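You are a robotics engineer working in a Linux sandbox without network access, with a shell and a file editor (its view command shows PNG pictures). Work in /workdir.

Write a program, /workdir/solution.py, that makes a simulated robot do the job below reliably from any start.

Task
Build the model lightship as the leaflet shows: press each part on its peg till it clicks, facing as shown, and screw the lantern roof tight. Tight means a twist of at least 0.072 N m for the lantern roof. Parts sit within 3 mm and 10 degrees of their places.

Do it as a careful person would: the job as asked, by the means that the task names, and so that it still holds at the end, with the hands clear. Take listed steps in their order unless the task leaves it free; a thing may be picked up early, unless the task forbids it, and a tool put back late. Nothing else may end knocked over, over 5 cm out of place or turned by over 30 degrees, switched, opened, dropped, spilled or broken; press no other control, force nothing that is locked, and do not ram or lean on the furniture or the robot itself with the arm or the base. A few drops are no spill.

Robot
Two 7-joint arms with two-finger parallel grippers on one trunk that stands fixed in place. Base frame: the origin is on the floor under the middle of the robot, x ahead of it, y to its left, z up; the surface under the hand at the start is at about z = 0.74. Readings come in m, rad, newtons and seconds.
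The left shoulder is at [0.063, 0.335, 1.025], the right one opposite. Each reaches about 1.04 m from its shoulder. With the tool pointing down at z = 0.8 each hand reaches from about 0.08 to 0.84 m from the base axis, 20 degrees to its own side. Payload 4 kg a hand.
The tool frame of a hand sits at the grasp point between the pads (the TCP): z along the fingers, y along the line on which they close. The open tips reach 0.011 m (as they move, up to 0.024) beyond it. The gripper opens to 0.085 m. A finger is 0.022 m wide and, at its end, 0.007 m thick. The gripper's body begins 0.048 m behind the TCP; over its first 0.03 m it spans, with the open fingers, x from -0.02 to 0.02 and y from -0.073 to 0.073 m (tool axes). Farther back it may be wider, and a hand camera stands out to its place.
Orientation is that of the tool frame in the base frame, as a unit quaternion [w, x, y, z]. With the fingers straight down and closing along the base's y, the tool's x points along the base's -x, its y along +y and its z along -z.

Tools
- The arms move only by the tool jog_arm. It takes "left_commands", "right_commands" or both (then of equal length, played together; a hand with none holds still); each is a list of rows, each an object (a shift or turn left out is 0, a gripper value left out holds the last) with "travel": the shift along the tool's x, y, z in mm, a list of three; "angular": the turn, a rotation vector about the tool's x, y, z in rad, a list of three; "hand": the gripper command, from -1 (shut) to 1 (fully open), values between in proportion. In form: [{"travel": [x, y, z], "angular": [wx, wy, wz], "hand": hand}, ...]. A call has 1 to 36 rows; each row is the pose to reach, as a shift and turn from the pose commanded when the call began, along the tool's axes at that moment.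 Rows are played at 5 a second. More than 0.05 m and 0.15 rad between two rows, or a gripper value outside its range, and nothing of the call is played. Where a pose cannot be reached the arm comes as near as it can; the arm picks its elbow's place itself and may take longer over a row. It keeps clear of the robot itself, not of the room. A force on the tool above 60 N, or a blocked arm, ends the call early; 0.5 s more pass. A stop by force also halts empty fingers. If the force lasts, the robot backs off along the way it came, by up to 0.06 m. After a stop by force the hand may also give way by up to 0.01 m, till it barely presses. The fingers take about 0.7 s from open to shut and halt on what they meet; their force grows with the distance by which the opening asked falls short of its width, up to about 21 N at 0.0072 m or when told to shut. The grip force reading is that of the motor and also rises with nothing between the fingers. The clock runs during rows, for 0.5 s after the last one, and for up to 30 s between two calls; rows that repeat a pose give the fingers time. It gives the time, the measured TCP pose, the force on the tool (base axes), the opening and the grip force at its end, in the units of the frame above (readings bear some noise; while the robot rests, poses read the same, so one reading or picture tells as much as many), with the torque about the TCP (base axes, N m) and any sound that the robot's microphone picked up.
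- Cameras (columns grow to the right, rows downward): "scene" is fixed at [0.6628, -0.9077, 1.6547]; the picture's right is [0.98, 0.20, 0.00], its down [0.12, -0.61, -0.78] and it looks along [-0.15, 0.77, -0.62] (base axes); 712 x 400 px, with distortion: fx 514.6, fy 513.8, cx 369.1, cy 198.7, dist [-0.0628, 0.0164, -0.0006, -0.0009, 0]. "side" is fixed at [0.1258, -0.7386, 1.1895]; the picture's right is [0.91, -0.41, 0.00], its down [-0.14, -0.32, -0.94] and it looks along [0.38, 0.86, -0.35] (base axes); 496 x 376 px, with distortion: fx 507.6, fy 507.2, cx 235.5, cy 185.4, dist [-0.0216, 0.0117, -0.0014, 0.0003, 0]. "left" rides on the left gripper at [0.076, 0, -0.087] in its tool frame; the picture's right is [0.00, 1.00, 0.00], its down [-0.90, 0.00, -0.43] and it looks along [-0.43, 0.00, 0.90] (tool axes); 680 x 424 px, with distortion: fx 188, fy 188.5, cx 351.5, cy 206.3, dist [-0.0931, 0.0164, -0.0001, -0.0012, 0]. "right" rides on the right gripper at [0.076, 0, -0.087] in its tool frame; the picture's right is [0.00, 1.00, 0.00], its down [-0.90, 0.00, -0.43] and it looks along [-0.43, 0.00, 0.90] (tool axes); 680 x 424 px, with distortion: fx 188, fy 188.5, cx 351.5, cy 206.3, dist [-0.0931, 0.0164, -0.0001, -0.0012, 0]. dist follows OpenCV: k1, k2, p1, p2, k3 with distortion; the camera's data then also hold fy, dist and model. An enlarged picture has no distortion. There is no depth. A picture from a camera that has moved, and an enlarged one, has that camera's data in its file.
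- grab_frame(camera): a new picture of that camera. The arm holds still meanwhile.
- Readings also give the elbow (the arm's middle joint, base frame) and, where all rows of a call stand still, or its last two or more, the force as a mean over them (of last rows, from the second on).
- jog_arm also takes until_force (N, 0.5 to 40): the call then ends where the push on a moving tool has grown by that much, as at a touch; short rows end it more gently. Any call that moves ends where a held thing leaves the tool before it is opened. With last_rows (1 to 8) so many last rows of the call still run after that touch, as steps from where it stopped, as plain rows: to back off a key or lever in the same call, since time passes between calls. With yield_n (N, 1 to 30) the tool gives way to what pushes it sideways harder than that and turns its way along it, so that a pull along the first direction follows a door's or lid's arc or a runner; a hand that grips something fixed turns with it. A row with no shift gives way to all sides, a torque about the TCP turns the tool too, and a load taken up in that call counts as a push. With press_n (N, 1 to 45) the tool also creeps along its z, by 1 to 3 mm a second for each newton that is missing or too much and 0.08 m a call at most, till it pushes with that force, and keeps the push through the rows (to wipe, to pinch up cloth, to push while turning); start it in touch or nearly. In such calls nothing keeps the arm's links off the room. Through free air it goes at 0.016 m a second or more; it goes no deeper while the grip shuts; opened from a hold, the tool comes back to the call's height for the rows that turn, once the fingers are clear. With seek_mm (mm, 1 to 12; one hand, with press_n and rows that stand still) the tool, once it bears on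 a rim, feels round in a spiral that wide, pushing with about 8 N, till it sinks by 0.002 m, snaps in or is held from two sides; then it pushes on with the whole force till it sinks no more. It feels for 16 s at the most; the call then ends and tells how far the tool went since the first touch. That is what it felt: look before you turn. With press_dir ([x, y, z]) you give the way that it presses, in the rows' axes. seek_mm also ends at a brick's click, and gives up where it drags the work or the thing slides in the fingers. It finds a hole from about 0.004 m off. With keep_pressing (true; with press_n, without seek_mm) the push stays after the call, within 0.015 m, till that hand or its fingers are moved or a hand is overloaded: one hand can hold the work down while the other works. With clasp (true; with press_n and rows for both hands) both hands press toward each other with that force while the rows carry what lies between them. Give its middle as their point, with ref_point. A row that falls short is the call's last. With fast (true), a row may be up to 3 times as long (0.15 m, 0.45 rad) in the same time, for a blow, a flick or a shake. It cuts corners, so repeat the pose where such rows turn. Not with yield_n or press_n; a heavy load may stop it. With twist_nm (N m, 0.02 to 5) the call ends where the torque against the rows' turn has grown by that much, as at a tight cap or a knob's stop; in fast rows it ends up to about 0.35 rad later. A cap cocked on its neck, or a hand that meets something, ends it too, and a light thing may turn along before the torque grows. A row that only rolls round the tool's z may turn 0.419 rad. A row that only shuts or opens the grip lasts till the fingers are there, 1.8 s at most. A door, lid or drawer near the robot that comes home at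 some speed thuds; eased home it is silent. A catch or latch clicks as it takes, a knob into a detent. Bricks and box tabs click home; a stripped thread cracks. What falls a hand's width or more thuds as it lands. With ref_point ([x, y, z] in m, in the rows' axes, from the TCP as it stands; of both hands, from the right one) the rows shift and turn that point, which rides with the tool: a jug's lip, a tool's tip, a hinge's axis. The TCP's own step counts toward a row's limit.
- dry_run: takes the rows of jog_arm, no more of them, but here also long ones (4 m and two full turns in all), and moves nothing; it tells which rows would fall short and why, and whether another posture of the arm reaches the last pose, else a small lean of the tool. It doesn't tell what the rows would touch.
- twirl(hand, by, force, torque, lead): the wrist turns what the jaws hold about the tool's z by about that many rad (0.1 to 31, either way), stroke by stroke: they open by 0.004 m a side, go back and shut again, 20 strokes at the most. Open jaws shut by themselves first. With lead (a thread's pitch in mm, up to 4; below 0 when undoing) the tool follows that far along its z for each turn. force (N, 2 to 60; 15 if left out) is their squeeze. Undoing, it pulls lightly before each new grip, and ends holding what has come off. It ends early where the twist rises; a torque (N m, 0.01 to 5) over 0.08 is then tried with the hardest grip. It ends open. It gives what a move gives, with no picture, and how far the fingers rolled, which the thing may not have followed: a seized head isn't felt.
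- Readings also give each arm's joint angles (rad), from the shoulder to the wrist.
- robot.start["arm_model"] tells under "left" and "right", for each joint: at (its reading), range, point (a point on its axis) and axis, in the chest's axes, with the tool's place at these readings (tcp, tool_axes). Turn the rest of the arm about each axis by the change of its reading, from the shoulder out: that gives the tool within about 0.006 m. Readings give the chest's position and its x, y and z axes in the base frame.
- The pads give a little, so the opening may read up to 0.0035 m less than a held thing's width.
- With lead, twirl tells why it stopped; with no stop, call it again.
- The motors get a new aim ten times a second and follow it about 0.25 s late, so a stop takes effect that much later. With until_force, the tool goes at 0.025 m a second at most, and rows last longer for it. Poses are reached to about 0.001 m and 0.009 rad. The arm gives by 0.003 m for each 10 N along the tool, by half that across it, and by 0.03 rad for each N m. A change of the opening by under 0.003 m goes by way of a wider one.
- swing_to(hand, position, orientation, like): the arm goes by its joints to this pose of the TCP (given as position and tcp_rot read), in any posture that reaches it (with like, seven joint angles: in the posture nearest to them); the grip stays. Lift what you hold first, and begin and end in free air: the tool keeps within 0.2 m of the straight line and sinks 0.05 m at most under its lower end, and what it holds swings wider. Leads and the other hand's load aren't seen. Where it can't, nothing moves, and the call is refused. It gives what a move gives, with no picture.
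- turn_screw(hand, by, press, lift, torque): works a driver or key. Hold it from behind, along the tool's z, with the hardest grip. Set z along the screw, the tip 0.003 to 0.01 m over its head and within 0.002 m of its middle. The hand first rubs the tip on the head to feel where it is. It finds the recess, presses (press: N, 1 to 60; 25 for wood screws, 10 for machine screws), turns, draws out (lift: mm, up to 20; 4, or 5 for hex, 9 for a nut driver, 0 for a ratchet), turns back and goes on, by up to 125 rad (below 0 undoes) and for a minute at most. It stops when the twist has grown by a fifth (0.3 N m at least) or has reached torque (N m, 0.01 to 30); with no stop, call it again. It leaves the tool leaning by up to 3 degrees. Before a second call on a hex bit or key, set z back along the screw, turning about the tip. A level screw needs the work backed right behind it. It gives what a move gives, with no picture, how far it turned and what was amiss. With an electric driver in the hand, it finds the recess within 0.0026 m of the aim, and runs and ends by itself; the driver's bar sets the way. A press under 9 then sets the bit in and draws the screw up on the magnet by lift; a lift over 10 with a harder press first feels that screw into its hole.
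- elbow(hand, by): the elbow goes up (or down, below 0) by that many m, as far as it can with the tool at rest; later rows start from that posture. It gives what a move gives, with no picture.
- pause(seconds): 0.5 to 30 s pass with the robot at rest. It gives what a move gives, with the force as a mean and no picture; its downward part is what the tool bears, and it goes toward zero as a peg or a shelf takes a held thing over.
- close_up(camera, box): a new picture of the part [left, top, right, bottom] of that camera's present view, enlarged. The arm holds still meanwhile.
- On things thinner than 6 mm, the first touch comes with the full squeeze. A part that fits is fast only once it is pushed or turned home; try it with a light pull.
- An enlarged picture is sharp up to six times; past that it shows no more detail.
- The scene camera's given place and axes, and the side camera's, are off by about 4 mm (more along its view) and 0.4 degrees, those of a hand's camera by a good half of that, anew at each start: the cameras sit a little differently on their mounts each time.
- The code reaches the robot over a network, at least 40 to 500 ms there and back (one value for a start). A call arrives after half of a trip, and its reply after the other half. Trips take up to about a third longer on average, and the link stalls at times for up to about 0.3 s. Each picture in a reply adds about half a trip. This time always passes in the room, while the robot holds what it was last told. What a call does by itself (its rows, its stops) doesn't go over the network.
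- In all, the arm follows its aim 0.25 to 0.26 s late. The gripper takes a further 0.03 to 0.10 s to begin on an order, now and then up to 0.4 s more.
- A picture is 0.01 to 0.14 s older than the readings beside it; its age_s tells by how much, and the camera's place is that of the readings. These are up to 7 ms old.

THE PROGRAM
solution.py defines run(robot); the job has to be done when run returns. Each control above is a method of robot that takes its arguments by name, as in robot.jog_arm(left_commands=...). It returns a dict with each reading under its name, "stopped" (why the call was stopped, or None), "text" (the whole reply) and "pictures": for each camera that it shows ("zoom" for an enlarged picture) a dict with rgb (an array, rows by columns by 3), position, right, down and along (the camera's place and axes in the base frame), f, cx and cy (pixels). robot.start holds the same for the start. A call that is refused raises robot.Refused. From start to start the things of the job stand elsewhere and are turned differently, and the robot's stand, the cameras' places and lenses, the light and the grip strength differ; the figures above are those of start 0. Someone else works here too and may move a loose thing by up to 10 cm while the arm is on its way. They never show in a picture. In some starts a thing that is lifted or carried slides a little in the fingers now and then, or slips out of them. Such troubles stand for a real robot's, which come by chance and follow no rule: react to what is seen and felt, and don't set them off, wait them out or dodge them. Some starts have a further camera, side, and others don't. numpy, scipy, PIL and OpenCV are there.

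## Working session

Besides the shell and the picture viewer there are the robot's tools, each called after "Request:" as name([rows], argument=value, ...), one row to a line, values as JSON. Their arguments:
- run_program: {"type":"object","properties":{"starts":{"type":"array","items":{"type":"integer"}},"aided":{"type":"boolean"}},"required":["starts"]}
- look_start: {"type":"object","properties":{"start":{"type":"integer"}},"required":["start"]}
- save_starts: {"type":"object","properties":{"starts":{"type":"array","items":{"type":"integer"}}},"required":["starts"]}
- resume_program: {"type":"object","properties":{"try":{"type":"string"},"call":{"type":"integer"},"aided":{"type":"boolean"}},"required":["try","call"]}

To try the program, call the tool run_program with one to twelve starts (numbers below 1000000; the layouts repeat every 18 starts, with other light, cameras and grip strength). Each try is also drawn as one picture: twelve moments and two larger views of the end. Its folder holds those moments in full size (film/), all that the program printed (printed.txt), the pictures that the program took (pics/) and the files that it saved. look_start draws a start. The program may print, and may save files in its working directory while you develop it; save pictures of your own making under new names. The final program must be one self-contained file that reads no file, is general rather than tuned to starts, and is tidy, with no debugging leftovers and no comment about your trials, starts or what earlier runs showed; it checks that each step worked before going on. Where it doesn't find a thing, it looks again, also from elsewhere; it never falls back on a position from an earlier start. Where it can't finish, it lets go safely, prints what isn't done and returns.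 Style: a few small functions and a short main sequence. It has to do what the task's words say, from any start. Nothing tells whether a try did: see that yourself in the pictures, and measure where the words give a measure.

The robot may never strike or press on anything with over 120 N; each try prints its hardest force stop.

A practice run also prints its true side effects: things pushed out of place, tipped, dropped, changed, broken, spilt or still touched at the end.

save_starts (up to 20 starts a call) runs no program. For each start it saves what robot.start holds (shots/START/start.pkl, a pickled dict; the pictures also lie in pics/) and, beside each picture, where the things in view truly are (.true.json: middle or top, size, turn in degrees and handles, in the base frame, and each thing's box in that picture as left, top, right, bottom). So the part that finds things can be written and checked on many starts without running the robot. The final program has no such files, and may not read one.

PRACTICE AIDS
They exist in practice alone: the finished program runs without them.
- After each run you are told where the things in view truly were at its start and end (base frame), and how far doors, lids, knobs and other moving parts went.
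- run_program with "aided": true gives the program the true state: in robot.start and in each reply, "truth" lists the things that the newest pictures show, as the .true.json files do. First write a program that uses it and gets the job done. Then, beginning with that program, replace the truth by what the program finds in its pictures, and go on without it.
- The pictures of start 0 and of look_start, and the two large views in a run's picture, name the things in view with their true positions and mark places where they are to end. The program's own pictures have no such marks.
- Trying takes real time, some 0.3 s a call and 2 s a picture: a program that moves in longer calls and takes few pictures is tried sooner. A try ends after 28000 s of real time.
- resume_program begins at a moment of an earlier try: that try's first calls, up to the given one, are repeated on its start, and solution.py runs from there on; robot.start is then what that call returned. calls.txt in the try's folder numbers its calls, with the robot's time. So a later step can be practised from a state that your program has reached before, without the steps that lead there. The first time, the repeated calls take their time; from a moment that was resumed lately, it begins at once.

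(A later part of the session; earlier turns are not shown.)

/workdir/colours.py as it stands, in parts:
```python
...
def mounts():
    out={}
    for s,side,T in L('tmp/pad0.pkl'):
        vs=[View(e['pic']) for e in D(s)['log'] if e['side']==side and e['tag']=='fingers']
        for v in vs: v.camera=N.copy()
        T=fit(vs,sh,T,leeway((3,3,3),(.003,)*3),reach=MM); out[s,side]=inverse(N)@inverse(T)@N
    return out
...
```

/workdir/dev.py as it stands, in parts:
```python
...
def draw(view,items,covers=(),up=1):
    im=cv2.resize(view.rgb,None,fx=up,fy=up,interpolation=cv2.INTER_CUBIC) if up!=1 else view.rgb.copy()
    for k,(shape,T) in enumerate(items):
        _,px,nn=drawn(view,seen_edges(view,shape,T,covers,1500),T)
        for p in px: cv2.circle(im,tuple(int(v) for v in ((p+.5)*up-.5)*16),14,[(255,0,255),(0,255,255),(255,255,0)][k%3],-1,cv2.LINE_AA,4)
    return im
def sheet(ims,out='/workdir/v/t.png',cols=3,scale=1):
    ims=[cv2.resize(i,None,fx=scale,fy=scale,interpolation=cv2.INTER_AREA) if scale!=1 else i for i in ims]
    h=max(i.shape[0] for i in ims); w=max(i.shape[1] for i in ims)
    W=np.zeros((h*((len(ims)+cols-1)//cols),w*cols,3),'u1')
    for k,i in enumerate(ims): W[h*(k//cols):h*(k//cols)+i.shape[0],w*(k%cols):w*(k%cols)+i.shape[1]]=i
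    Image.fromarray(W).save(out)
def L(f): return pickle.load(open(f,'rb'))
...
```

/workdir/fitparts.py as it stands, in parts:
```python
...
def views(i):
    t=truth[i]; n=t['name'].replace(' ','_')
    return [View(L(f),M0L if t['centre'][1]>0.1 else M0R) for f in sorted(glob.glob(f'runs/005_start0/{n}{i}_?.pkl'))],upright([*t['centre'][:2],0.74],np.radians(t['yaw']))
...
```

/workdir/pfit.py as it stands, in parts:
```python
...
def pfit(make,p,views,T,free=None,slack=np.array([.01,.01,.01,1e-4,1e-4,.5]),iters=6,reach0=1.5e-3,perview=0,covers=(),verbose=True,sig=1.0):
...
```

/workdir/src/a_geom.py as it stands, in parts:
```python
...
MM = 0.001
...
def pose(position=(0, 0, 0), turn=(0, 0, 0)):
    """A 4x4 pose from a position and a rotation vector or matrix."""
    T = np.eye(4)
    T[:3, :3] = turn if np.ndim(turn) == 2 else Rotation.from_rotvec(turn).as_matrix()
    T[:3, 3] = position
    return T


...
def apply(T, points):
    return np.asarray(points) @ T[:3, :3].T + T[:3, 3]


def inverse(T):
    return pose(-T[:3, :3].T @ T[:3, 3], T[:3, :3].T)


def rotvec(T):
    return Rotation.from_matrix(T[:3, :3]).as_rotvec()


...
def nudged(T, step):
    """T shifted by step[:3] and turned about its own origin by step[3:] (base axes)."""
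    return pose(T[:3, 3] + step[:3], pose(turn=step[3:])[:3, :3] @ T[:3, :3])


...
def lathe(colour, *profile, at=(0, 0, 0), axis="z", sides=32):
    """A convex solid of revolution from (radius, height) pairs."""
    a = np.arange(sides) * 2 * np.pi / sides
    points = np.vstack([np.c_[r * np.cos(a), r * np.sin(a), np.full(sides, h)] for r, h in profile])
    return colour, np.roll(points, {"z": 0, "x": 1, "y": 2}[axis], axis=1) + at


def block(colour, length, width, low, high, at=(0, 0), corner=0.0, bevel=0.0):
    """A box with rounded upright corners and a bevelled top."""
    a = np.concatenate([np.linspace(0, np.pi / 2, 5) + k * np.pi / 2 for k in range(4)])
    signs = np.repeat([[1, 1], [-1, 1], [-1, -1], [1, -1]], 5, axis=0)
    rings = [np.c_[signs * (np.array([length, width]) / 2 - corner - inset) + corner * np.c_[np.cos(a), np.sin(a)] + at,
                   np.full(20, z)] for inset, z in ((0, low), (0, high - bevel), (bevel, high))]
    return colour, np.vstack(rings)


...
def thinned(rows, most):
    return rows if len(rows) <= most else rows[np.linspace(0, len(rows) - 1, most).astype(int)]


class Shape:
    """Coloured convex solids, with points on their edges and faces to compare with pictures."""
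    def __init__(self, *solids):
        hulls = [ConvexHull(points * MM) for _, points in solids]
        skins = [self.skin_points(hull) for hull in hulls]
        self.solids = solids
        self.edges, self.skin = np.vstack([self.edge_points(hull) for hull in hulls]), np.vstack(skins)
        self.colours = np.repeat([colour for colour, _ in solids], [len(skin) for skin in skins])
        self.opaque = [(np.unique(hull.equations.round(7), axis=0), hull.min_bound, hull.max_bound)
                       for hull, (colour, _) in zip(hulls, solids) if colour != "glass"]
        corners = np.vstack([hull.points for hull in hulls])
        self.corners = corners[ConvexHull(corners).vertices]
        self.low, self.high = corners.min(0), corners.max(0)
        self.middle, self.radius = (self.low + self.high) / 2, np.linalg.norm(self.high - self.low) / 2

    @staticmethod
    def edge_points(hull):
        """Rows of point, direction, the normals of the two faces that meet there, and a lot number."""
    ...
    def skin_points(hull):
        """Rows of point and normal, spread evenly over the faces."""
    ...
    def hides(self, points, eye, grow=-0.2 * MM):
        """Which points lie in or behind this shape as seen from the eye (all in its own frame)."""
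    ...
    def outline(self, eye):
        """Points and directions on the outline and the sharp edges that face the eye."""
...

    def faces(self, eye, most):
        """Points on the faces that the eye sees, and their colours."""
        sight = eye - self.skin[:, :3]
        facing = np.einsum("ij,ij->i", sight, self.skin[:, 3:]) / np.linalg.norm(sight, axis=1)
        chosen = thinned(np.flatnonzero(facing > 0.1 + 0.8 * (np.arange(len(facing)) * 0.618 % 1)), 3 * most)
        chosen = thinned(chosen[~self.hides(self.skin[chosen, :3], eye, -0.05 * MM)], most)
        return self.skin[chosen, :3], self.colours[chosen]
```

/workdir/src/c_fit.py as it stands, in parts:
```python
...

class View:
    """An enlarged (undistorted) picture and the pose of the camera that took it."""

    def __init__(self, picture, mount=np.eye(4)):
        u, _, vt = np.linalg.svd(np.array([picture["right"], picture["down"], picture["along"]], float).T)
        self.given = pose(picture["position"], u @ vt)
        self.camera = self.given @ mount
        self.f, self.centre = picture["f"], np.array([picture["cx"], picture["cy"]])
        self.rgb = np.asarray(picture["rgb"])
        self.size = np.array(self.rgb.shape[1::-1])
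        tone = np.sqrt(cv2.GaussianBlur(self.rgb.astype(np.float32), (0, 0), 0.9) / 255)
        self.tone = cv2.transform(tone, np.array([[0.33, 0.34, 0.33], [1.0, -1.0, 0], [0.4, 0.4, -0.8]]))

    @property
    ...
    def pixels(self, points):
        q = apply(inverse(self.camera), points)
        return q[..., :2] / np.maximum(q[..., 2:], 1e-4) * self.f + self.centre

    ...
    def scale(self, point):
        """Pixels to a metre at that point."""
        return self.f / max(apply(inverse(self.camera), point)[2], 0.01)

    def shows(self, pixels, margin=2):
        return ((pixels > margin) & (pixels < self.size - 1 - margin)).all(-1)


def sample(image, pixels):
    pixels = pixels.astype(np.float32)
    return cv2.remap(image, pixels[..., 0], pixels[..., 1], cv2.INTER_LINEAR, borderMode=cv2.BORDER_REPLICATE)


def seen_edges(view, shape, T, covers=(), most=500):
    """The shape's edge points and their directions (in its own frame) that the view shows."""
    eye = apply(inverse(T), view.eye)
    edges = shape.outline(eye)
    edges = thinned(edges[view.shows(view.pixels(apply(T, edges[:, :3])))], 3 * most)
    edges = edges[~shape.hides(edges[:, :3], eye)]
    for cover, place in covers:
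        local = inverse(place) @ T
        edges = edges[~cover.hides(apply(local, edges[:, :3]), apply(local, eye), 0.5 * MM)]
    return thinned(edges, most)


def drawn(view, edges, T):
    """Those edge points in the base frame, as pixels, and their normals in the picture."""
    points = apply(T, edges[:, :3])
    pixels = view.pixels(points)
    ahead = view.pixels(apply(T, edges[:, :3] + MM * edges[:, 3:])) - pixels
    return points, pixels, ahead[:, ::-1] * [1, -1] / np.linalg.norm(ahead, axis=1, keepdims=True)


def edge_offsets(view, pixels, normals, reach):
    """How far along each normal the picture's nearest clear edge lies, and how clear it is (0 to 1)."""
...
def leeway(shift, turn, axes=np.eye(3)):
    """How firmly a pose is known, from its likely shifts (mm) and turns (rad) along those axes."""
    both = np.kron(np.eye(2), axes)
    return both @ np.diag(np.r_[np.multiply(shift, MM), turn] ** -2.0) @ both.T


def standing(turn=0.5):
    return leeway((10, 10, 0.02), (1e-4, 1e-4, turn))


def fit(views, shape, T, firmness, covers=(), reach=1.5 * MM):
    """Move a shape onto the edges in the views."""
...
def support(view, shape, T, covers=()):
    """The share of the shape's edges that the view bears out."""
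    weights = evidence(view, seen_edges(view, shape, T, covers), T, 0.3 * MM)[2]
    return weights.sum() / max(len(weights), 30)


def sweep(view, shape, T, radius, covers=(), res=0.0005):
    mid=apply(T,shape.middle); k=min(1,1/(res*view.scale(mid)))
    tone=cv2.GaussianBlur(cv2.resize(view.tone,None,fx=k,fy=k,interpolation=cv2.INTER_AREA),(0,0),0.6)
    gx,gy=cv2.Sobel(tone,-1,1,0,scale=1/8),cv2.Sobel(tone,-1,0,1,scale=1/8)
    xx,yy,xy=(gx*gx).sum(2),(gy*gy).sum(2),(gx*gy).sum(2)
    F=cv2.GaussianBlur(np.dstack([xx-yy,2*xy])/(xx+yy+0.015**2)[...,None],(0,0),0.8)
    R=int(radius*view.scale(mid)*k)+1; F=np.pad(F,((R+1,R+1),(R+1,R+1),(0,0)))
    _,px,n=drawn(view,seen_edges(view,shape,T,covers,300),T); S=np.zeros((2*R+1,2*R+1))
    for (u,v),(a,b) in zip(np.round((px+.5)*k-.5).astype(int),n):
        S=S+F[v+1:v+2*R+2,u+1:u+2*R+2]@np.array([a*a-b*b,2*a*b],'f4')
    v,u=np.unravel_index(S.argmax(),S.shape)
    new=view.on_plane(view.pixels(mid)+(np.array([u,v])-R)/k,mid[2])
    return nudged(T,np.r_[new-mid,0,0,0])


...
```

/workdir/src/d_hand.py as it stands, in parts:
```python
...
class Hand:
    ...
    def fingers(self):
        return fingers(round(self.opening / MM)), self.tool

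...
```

View /workdir/v/t.png

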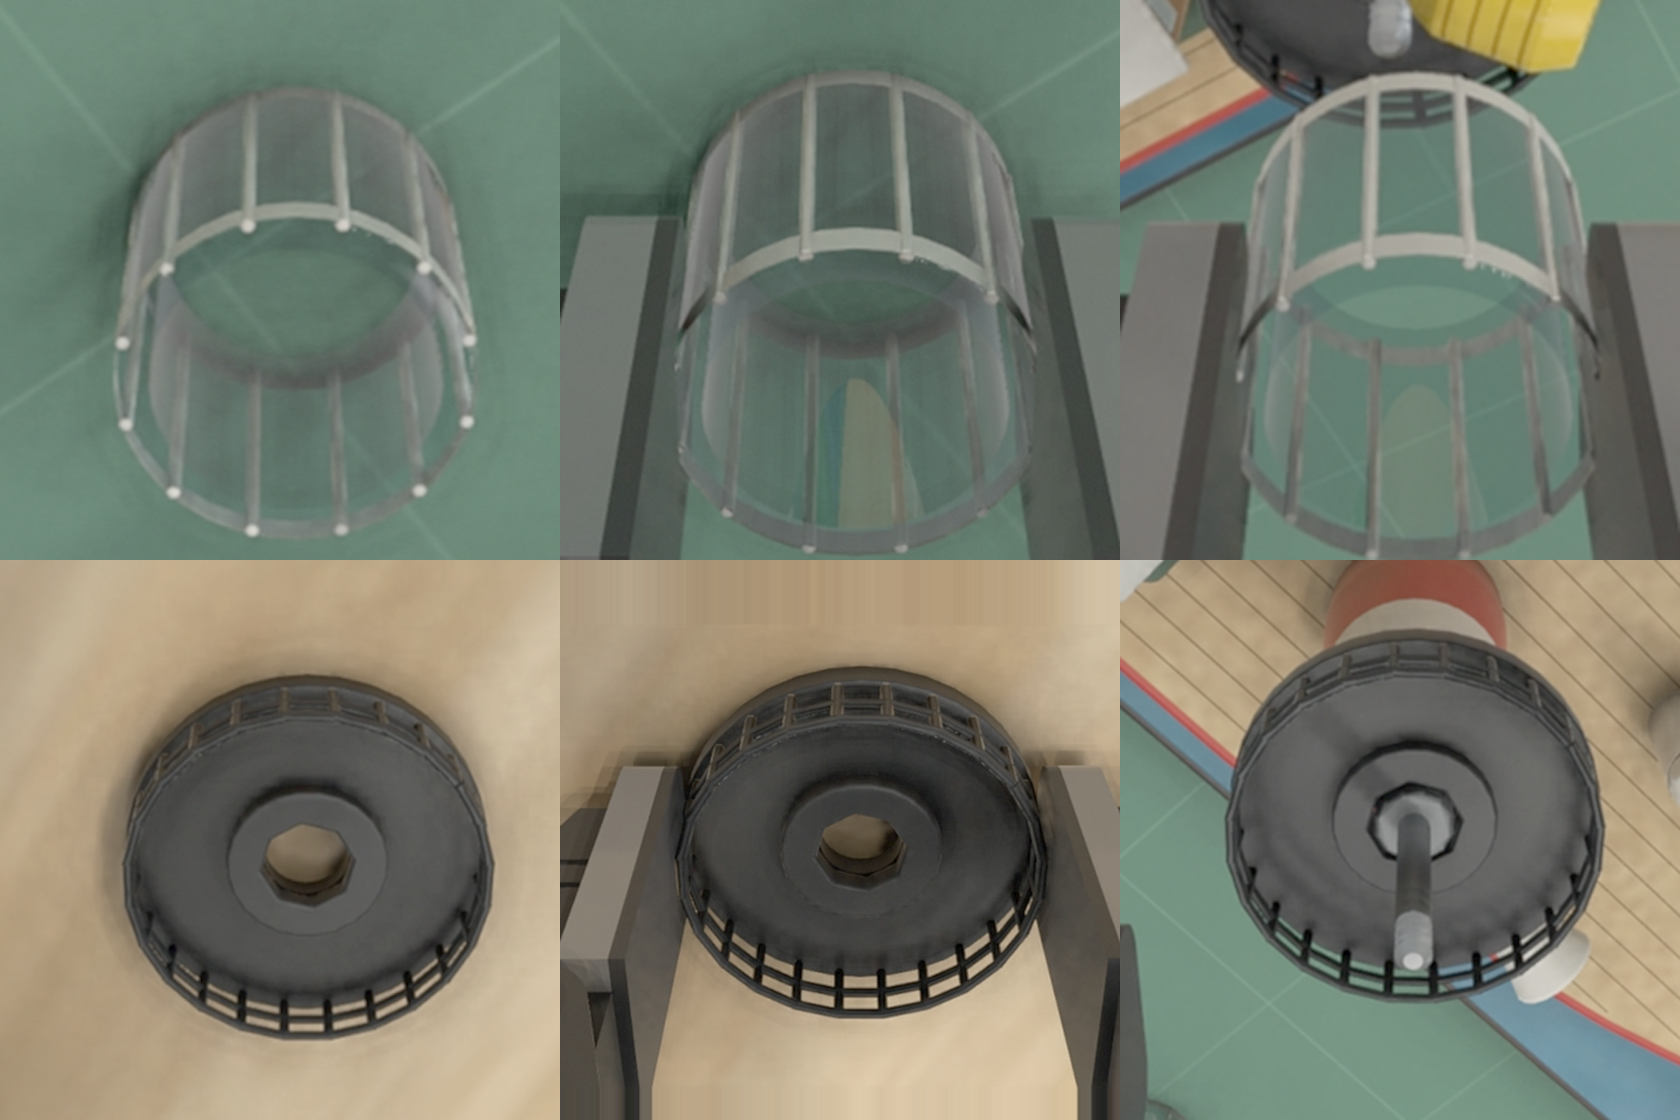

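```bash
cd /workdir && cat > fit3.py <<'E'
from pfit import *
M=L('tmp/mounts.pkl'); log=L('runs/009_start0/log.pkl')
print(*[(k,(M[0,k][:3,3]*1e3).round(2),(rotvec(M[0,k])*1e3).round(1)) for k in('left','right')],[(M[14,'left'][:3,3]*1e3).round(2)])
def V(i): return View(log[i]['pic'],M[0,log[i]['side']])
def old(name):
    out=[]
    for f in sorted(glob.glob(f'runs/005_start0/{name}*.pkl')):
        p=L(f); p=p if 'rgb' in p else p['pictures']['zoom'] if 'pictures' in p else p['pic'] if 'pic' in p else p
        out.append(p)
    return out
def sleeve(R=12.1,rib=.5,H=26.,Ro=12.4,band=2.):
    return Shape(lathe('glass',(Ro,0),(Ro,H)),lathe('glass',(Ro,H-band),(Ro,H-band+.01)),lathe('glass',(Ro,band),(Ro,band+.01)),
      *[lathe('white',(rib,0),(rib,H),at=(R*np.cos(a),R*np.sin(a),0),sides=8) for a in np.radians(range(0,360,30))])
def gallery(R=23.,floor=4.,hub=10.,hh=7.,hole=5.7,Rr=23.,H=12.):
    return Shape(lathe('black',(R,0),(R,floor)),lathe('black',(hub,floor),(hub,hh)),lathe('glass',(hole,hh),(hole,hh+.01)),lathe('glass',(Rr,H-.5),(Rr,H-.49)))
def crops(vs,sh,Ts):
    ims=[]
    for v,T in zip(vs,Ts):
        c=v.pixels(apply(T,sh.middle)); h=int(sh.radius*1.0*v.scale(T[:3,3])); up=220/h
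        im=draw(v,[(sh,T)],up=up); ims.append((255*(cv2.getRectSubPix(im,(440,440),tuple((c*up).astype(float)))/255.)**.6).astype('u1'))
    return ims
if __name__=='__main__':
    o=old('lantern_sleeve'); print(o[0].keys())
    vs=[V(72)]+[View(p,M[0,'left']) for p in o][:4]
    sl=np.array([.003,.003,1e-4,1e-4,1e-4,.2]); T0=log[72]['fit']
    best=max((fit(vs[:1],sleeve(),T0@pose(turn=(0,0,a)),standing()) for a in np.arange(0,.52,.1)),key=lambda T:support(vs[0],sleeve(),T))
    p,sh,Ts=pfit(sleeve,dict(R=12.1,rib=.5,H=26.,Ro=12.4,band=2.),vs,best,slack=sl,perview=1,reach0=.8e-3)
    ims=crops(vs,sh,Ts)
    vs=[V(62),V(63)]
    cov=[(fingers(46),log[63]['tool'])]
    p,sh,Ts=pfit(gallery,dict(R=23.,floor=4.,hub=10.,hh=7.,hole=5.7,Rr=23.,H=12.),vs,fit(vs[:1],gallery(),log[62]['fit'],standing(),reach=3e-3),slack=sl,perview=1,covers=cov)
    ims+=crops(vs,sh,Ts)
    T=fit([V(66)],sh,log[66]['pose'],leeway((3,3,3),(.02,.02,1e-4)),reach=3e-3); print(T[:3,3]-log[66]['pose'][:3,3],rotvec(T)); ims+=crops([V(66)],sh,[T])
    sheet(ims,cols=4)
E
python fit3.py
```

```text
('left', array([-1.36, -1.27, -0.23]), array([-1. ,  1.9, -1. ])) ('right', array([-1.84, -0.89, -6.95]), array([ 0.3, -0.3,  2.1])) [array([ 0.01,  0.48, -3.7 ])]
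dict_keys(['position', 'right', 'down', 'along', 'f', 'cx', 'cy', 'age_s', 'rgb'])
{'R': 12.2, 'rib': 0.49, 'H': 25.95, 'Ro': 12.4, 'band': 2.24} 
   pose [403.981  23.1   740.009] -109.81 support [0.28, 0.17, 0.17, 0.14, 0.08]
{'R': 23.16, 'floor': 3.82, 'hub': 10.0, 'hh': 7.61, 'hole': 5.24, 'Rr': 23.07, 'H': 11.32} 
   pose [ 716.92  -142.113  739.996] -148.07 support [0.22, 0.25]
[0.001 0.001 0.   ] [-0.025 -0.032 -0.753]
```

View /workdir/v/t.png

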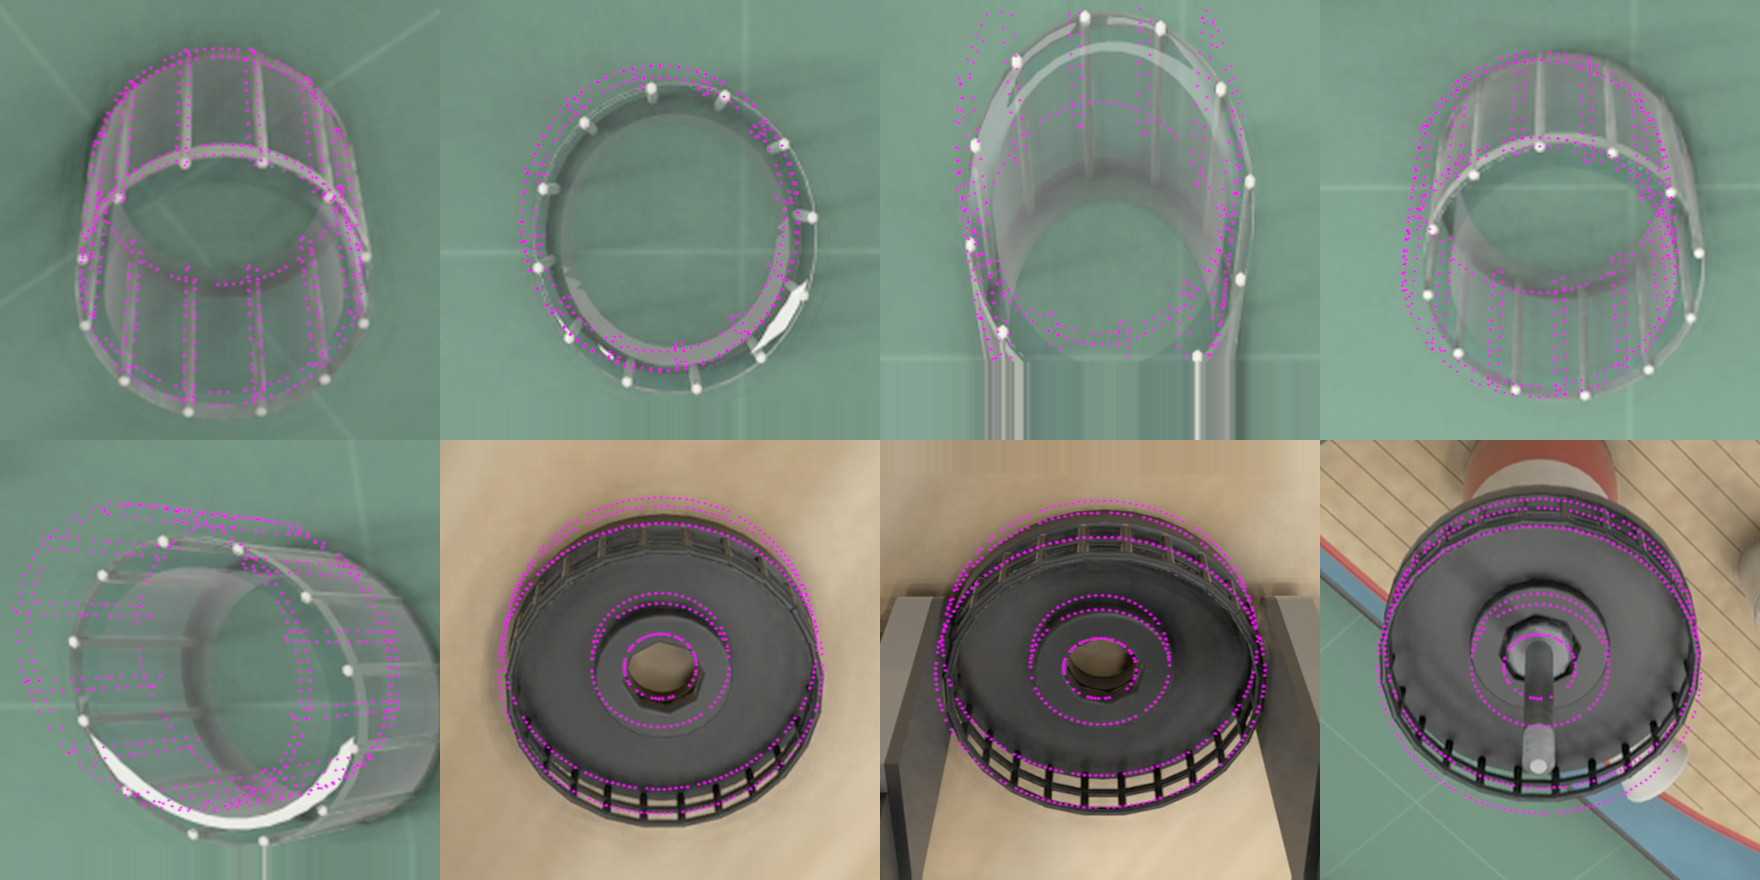

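```bash
cd /workdir && python - <<'E'
s=open('src/c_fit.py').read()
a=s.index('def sweep(view')
s=s[:a].rstrip()+'\n'
s=s.replace('''class View:
    """An enlarged (undistorted) picture and the pose of the camera that took it."""
''','''# A colour is a stretch of log(red / green), log(yellow / blue) and a range of log brightness.
COLOURS = {
    "black": ((-0.06, 0), (0.02, 0.03), 0, 4.3), "grey": ((0, -0.02), (0.04, 0.12), 4.0, 5.3),
    "white": ((-0.06, 0.02), (0.05, 0.13), 4.3, 6), "brown": ((0, 0), (0.35, 0.6), 0, 4.4),
    "red": ((0.45, 0.3), (1.3, 0.85), 0, 5), "orange": ((0.38, 0.65), (0.56, 1.1), 3.5, 5.2),
    "yellow": ((0.12, 0.7), (0.2, 1.5), 3.3, 5.4), "green": ((-0.6, 0.1), (-1.1, 0.2), 0, 4.6),
    "blue": ((-0.3, -0.42), (-0.6, -0.8), 0, 4.8), "sea": ((-0.12, -0.1), (-0.62, -0.5), 4.0, 5.1),
    "sage": ((-0.2, 0.05), (-0.28, 0.04), 4.0, 5), "tan": ((0.17, 0.52), (0.28, 0.76), 3.4, 4.9),
    "wood": ((0.12, 0.3), (0.22, 0.52), 4.3, 5.4), "mat": ((-0.26, 0.02), (-0.42, -0.03), 3.7, 4.9),
    "slate": ((-0.12, -0.16), (-0.2, -0.26), 3.9, 4.8)}


class View:
    """An enlarged (undistorted) picture and the pose of the camera that took it."""
''')
s=s.replace('''        tone = np.sqrt(cv2.GaussianBlur(self.rgb.astype(np.float32), (0, 0), 0.9) / 255)
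        self.tone = cv2.transform(tone, np.array([[0.33, 0.34, 0.33], [1.0, -1.0, 0], [0.4, 0.4, -0.8]]))
''','''        smooth = cv2.GaussianBlur(self.rgb.astype(np.float32), (0, 0), 0.9)
        self.tone = cv2.transform(np.sqrt(smooth / 255), np.array([[1 / 3] * 3, [1, -1, 0], [0.4, 0.4, -0.8]]))
        self.chroma = cv2.transform(np.log(smooth + 10), np.array([[1, -1, 0], [0.5, 0.5, -1], [1 / 3] * 3]))
        self.layers = {}
''')
s=s.replace('''        return ((pixels > margin) & (pixels < self.size - 1 - margin)).all(-1)
''','''        return ((pixels > margin) & (pixels < self.size - 1 - margin)).all(-1)

    def coloured(self, colour):
        """How like that colour each pixel is, from 0 to 1."""
        a, b, dark, bright = map(np.float32, COLOURS[colour])
        off, light = self.chroma[..., :2] - a, self.chroma[..., 2]
        off = off - (off @ (b - a) / np.sum((b - a) ** 2)).clip(0, 1)[..., None] * (b - a)
        return 1 / (1 + (np.sum(off ** 2, -1) / 0.1 ** 2 + (light - light.clip(dark, bright)) ** 2 / 0.25 ** 2) ** 2)

    def layer(self, name, shrink):
        """A colour's map, or that of the edges' directions (as doubled angles), at a smaller size."""
        if (name, shrink) not in self.layers:
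            image = self.tone if name == "edges" else self.coloured(name)
            image = cv2.resize(image, None, fx=1 / shrink, fy=1 / shrink, interpolation=cv2.INTER_AREA)
            if name == "edges":
                x, y = (cv2.Sobel(image, -1, *order, scale=1 / 8) for order in ((1, 0), (0, 1)))
                xx, yy, xy = (x * x).sum(2), (y * y).sum(2), (x * y).sum(2)
                image = cv2.GaussianBlur(np.dstack([xx - yy, 2 * xy]) / (xx + yy + 0.018 ** 2)[..., None], (0, 0), 0.6)
            self.layers[name, shrink] = image
        return self.layers[name, shrink]

    def probe(self, name, points, shifts, grain):
        """That layer at each of the points under each of the shifts."""
        shrink = 2 ** (round(2 * np.log2(max(grain * self.scale(points[0]), 1))) / 2)
        x, y, z = (np.add.outer(a, b, dtype=np.float32) for a, b in zip(
            apply(inverse(self.camera), points).T, self.camera[:3, :3].T @ shifts.T))
        u, v = (c / z * float(self.f / shrink) + float((m + 0.5) / shrink - 0.5) for c, m in zip((x, y), self.centre))
        return cv2.remap(self.layer(name, shrink), u, v, cv2.INTER_LINEAR)
''')
s=s.replace('''def seen_edges(view, shape, T, covers=(), most=500):
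    """The shape's edge points and their directions (in its own frame) that the view shows."""
    eye = apply(inverse(T), view.eye)
    edges = shape.outline(eye)
    edges = thinned(edges[view.shows(view.pixels(apply(T, edges[:, :3])))], 3 * most)
    edges = edges[~shape.hides(edges[:, :3], eye)]
    for cover, place in covers:
        local = inverse(place) @ T
        edges = edges[~cover.hides(apply(local, edges[:, :3]), apply(local, eye), 0.5 * MM)]
    return thinned(edges, most)
''','''def in_sight(view, shape, T, rows, covers, most):
    """Those of the rows (which begin with a point of the shape) that the view shows."""
    rows = thinned(rows[view.shows(view.pixels(apply(T, rows[:, :3])))], 3 * most)
    for cover, place, grow in [(shape, T, -0.15 * MM)] + [(cover, place, 0.5 * MM) for cover, place in covers]:
        rows = rows[~cover.hides(apply(inverse(place) @ T, rows[:, :3]), apply(inverse(place), view.eye), grow)]
    return thinned(rows, most)


def seen_edges(view, shape, T, covers=(), most=500):
    return in_sight(view, shape, T, shape.outline(apply(inverse(T), view.eye)), covers, most)
''')
s+='''

# ---------------------------------------------------------------- searching pictures for shapes

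def edge_match(views, shape, T, shifts, grain, covers):
    """How well the pictures' edges follow the shape's under each shift."""
    total, count = np.zeros(len(shifts)), 0
    for view in views:
        points, _, (a, b) = *(found := drawn(view, seen_edges(view, shape, T, covers, 120), T))[:2], found[2].T
        if len(points):
            doubled = np.float32([a * a - b * b, 2 * a * b]).T
            total += (view.probe("edges", points, shifts, grain) @ doubled[:, :, None]).sum(0)[:, 0]
            count += len(points)
    return total.clip(0) / max(count, 30)


def colour_match(views, shape, T, shifts, grain, covers):
    """How much of the shape has its own colour in the pictures under each shift."""
    total, count = np.zeros(len(shifts)), 0
    for view in views:
        faces = in_sight(view, shape, T, shape.faces(apply(inverse(T), view.eye)), covers, 60)
        for index in np.unique(faces[:, 6]):
            points = apply(T, faces[faces[:, 6] == index, :3])
            total += view.probe(shape.colours[int(index)], points, shifts, grain).sum(0)
        count += len(faces)
    return total / max(count, 1)


def match(views, shape, T, shifts, grain, covers=()):
    colours = np.full(len(shifts), 0.7) if shape.clear else colour_match(views, shape, T, shifts, grain, covers)
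    return colours * (0.1 + edge_match(views, shape, T, shifts, grain, covers)) if colours.max() > 0.3 else 0.1 * colours


def lattice(*reaches, step):
    """Points a step apart that reach that far each way along x, y and z."""
    axes = [np.arange(-(reach // step), reach // step + 1) * step for reach in (*reaches, 0)[:3]]
    return np.stack(np.meshgrid(*axes), -1).reshape(-1, 3)


def sweep(views, shape, T, reach, turn, covers=(), axes=np.eye(3)):
    """The best match within that reach along the axes and that turn about the upright, from coarse to fine."""
    step = max(reach) / 12
    while True:
        step = max(step, 0.5 * MM)
        shifts = lattice(*reach, step=step) @ axes.T
        count = min(int(np.ceil(turn * shape.spread / (2 * step))), 12)
        poses = [nudged(T, np.r_[0, 0, 0, 0, 0, yaw]) for yaw in np.linspace(-turn, turn, 2 * count + 1)]
        scores = np.array([match(views, shape, turned, shifts, 0.7 * step, covers) for turned in poses])
        i, k = np.unravel_index(scores.argmax(), scores.shape)
        T = nudged(poses[i], np.r_[shifts[k], 0, 0, 0])
        if step == 0.5 * MM:
            return T
        reach, turn, step = np.minimum(reach, 2.1 * step), turn / max(count, 2), step / 2.5


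def likeness(views, shape, T, covers=()):
    """How well the pictures bear the shape out at that pose."""
    return match(views, shape, T, np.zeros((1, 3)), 0.6 * MM, covers)[0]


def facing_views(views, point):
    """The three views that show the point nearest to their middle."""
    offsets = np.array([np.abs(view.pixels(point) / view.size - 0.5).max() for view in views])
    return [views[i] for i in np.argsort(offsets)[:3] if offsets[i] < 0.46]


def search(views, shape, stances, middle, reach, covers=(), most=5):
    """The likeliest poses of the shape round that middle, each with its likeness. Stances are poses at the origin."""
    step = max(2 * MM, shape.spread / 9)
    tile = lattice(16.5 * step, 16.5 * step, step=step)
    rows = []
    for centre in middle + lattice(*np.add(reach, 16 * step), step=33 * step):
        seen = facing_views(views, centre + apply(stances[0], shape.middle))
        for i, stance in enumerate(stances if seen else ()):
            scores = match(seen[:2], shape, pose(centre) @ stance, tile, 0.7 * step, covers)
            if scores.max() < 0.02:
                break
            rows += [(scores[k], i, *(centre + tile[k])) for k in np.argsort(-scores)[:40]]
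    rows, found = np.array(sorted(rows, reverse=True)).reshape(-1, 5), []
    while len(rows) and len(found) < most:
        T = pose(rows[0, 2:]) @ stances[int(rows[0, 1])]
        seen, turn = facing_views(views, apply(T, shape.middle)), 0.3 * (len(stances) > 1)
        T = fit(seen, shape, sweep(seen, shape, T, (3 * step, 3 * step), turn, covers), standing(turn + 1e-4), covers, MM)
        found.append((likeness(seen, shape, T, covers), T))
        rows = rows[np.linalg.norm(rows[:, 2:] - rows[0, 2:], axis=1) > 0.8 * shape.spread + 5 * MM]
    return sorted(found, key=itemgetter(0), reverse=True)
'''
open('src/c_fit.py','w').write(s)
s=open('src/a_geom.py').read()
s=s.replace('''        self.edges, self.skin = np.vstack([self.edge_points(hull) for hull in hulls]), np.vstack(skins)
        self.colours = np.repeat([colour for colour, _ in solids], [len(skin) for skin in skins])
''','''        self.colours = sorted({colour for colour, _ in solids})
        self.clear = "glass" in self.colours
        self.edges = np.vstack([self.edge_points(hull) for hull in hulls])
        self.skin = np.vstack([np.c_[skin, np.full(len(skin), self.colours.index(colour))]
                               for skin, (colour, _) in zip(skins, solids)])
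''')
s=s.replace('''if colour != "glass"]''','''if colour not in ("glass", "line")]''')
s=s.replace('''        self.middle, self.radius = (self.low + self.high) / 2, np.linalg.norm(self.high - self.low) / 2
''','''        self.middle, self.radius = (self.low + self.high) / 2, np.linalg.norm(self.high - self.low) / 2
        self.spread = np.linalg.norm(corners[:, :2], axis=1).max()
''')
a=s.index('    def faces(self')
s=s[:a]+'''    def faces(self, eye):
        """Skin points that face the eye, about evenly spread in its picture."""
        sight = eye - self.skin[:, :3]
        facing = np.einsum("ij,ij->i", sight, self.skin[:, 3:6]) / np.linalg.norm(sight, axis=1)
        return self.skin[facing > 0.1 + 0.8 * (np.arange(len(facing)) * 0.618 % 1)]
'''
s=s.replace('''        skins = [self.skin_points(hull) for hull in hulls]
''','''        painted = [(colour, self.skin_points(hull)) for hull, (colour, _) in zip(hulls, solids) if colour != "line"]
''').replace('''for skin, (colour, _) in zip(skins, solids)])''','''for colour, skin in painted])''')
s=s.replace('''def block(colour''','''def circle(radius, z):
    """A mere line: the rim of a hole, a band or a rail."""
    return lathe("line", (radius, z), (radius, z + 0.01))


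def block(colour''')
open('src/a_geom.py','w').write(s)
E
cat > fit3b.py <<'E'
from fit3 import *
def sleeve(R=12.1,rib=.5,H=26.,Ro=12.4,band=2.):
    return Shape(lathe('glass',(Ro,0),(Ro,H)),circle(Ro,H-band),circle(Ro,0),
      *[lathe('white',(rib,0),(rib,H),at=(R*np.cos(a),R*np.sin(a),0),sides=8) for a in np.radians(range(0,360,30))])
def gallery(R=23.,floor=4.,hub=10.,hh=7.,hole=5.7,Rr=23.,H=11.5):
    return Shape(lathe('black',(R,0),(R,floor)),lathe('black',(hub,floor),(hub,hh)),circle(hole,hh),circle(Rr,H))
o=old('lantern_sleeve')
vs=[V(72)]+[View(p,M[0,'left']) for p in o][:4]
sl=np.array([.001,.001,1e-4,1e-4,1e-4,.02]); T0=log[72]['fit']
best=sweep(vs,sleeve(),T0,(.005,.005),.26)
p,sh,Ts=pfit(sleeve,dict(R=12.1,rib=.5,H=26.,Ro=12.4,band=2.),vs,best,slack=sl,perview=1,reach0=.6e-3)
print([round(likeness([v],sh,T),2) for v,T in zip(vs,Ts)],[(T[:2,3]*1e3).round(1) for T in Ts])
ims=crops(vs,sh,Ts)
vs=[V(62),V(63)]
cov=[(fingers(46),log[63]['tool'])]
p,sh,Ts=pfit(gallery,dict(R=23.,floor=4.,hub=10.,hh=7.,hole=5.7,Rr=23.,H=11.5),vs,sweep(vs[:1],gallery(),log[62]['fit'],(.005,.005),0),slack=sl,perview=1,covers=cov,reach0=1e-3)
ims+=crops(vs,sh,Ts)
T=fit([V(66)],sh,sweep([V(66)],sh,log[66]['pose'],(.004,.004,.004),0),leeway((3,3,3),(.02,.02,1e-4))); print(1e3*(T[:3,3]-log[66]['pose'][:3,3]),rotvec(T)); ims+=crops([V(66)],sh,[T])
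sheet(ims,cols=4)
E
python fit3b.py
```

```text
('left', array([-1.36, -1.27, -0.23]), array([-1. ,  1.9, -1. ])) ('right', array([-1.84, -0.89, -6.95]), array([ 0.3, -0.3,  2.1])) [array([ 0.01,  0.48, -3.7 ])]
{'R': 12.17, 'rib': 0.45, 'H': 26.0, 'Ro': 12.37, 'band': 2.03} 
   pose [404.548  24.039 740.005] -129.95 support [0.2, 0.22, 0.15, 0.2, 0.14]
[np.float64(0.32), np.float64(0.22), np.float64(0.23), np.float64(0.32), np.float64(0.21)] [array([404.5,  24. ]), array([404.6,  23.9]), array([404.8,  24. ]), array([404.3,  24.1]), array([404.6,  23.7])]
{'R': 22.93, 'floor': 3.73, 'hub': 9.94, 'hh': 6.52, 'hole': 5.57, 'Rr': 23.01, 'H': 11.16} 
   pose [ 715.338 -140.403  739.934] -149.54 support [0.49, 0.44]
[2.11  2.553 0.59 ] [-0.007  0.004 -0.754]
```

View /workdir/v/t.png

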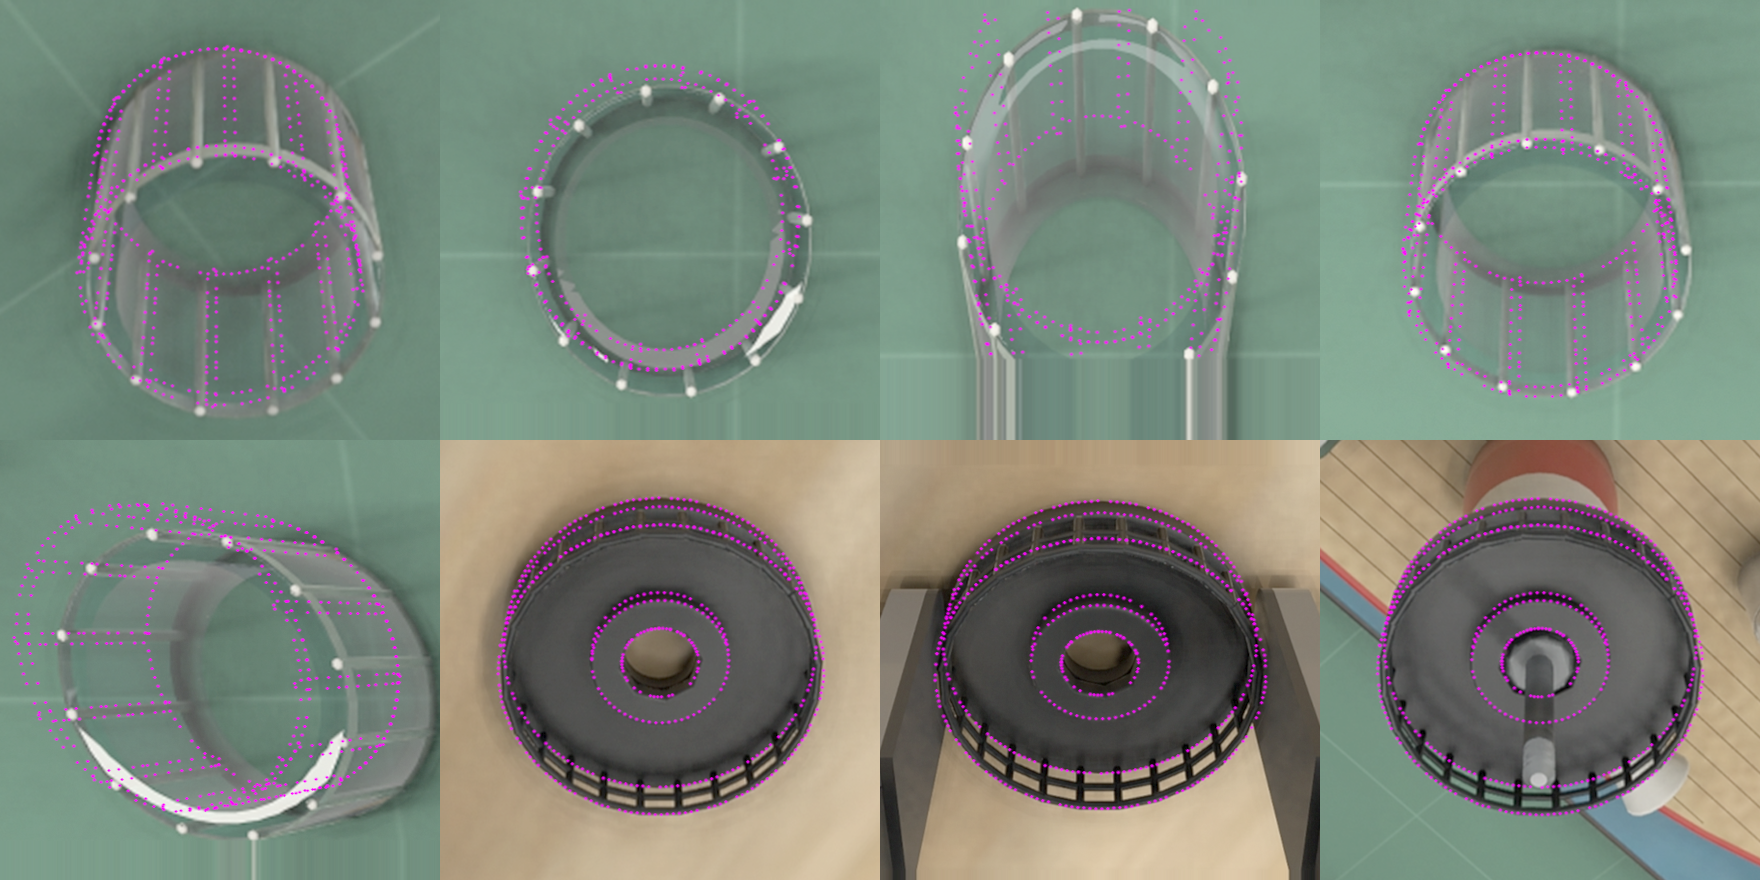

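```bash
cd /workdir && sed -i "s/vs=\[V(72)\]+\[View(p,M\[0,'left'\]) for p in o\]\[:4\]/vs=[V(72)]+[View(p,M[0,'right']) for p in o][:4]/; s/best=sweep(vs,sleeve()/best=sweep(vs[:1],sleeve()/" fit3b.py && python - <<'E'
s=open('/workdir/fit3b.py').read()
s=s[:s.index("vs=[V(62),V(63)]")]+"sheet(ims,cols=5,scale=.8)\n"
open('/workdir/fit3b.py','w').write(s)
E
python fit3b.py
```

```text
('left', array([-1.36, -1.27, -0.23]), array([-1. ,  1.9, -1. ])) ('right', array([-1.84, -0.89, -6.95]), array([ 0.3, -0.3,  2.1])) [array([ 0.01,  0.48, -3.7 ])]
{'R': 12.15, 'rib': 0.47, 'H': 25.94, 'Ro': 12.45, 'band': 2.24} 
   pose [403.429  22.688 739.988] -111.46 support [0.28, 0.26, 0.32, 0.28, 0.22]
[np.float64(0.36), np.float64(0.26), np.float64(0.33), np.float64(0.37), np.float64(0.37)] [array([403.4,  22.7]), array([403.8,  23.3]), array([403.5,  23.2]), array([403.2,  23.6]), array([403.6,  23.2])]
```

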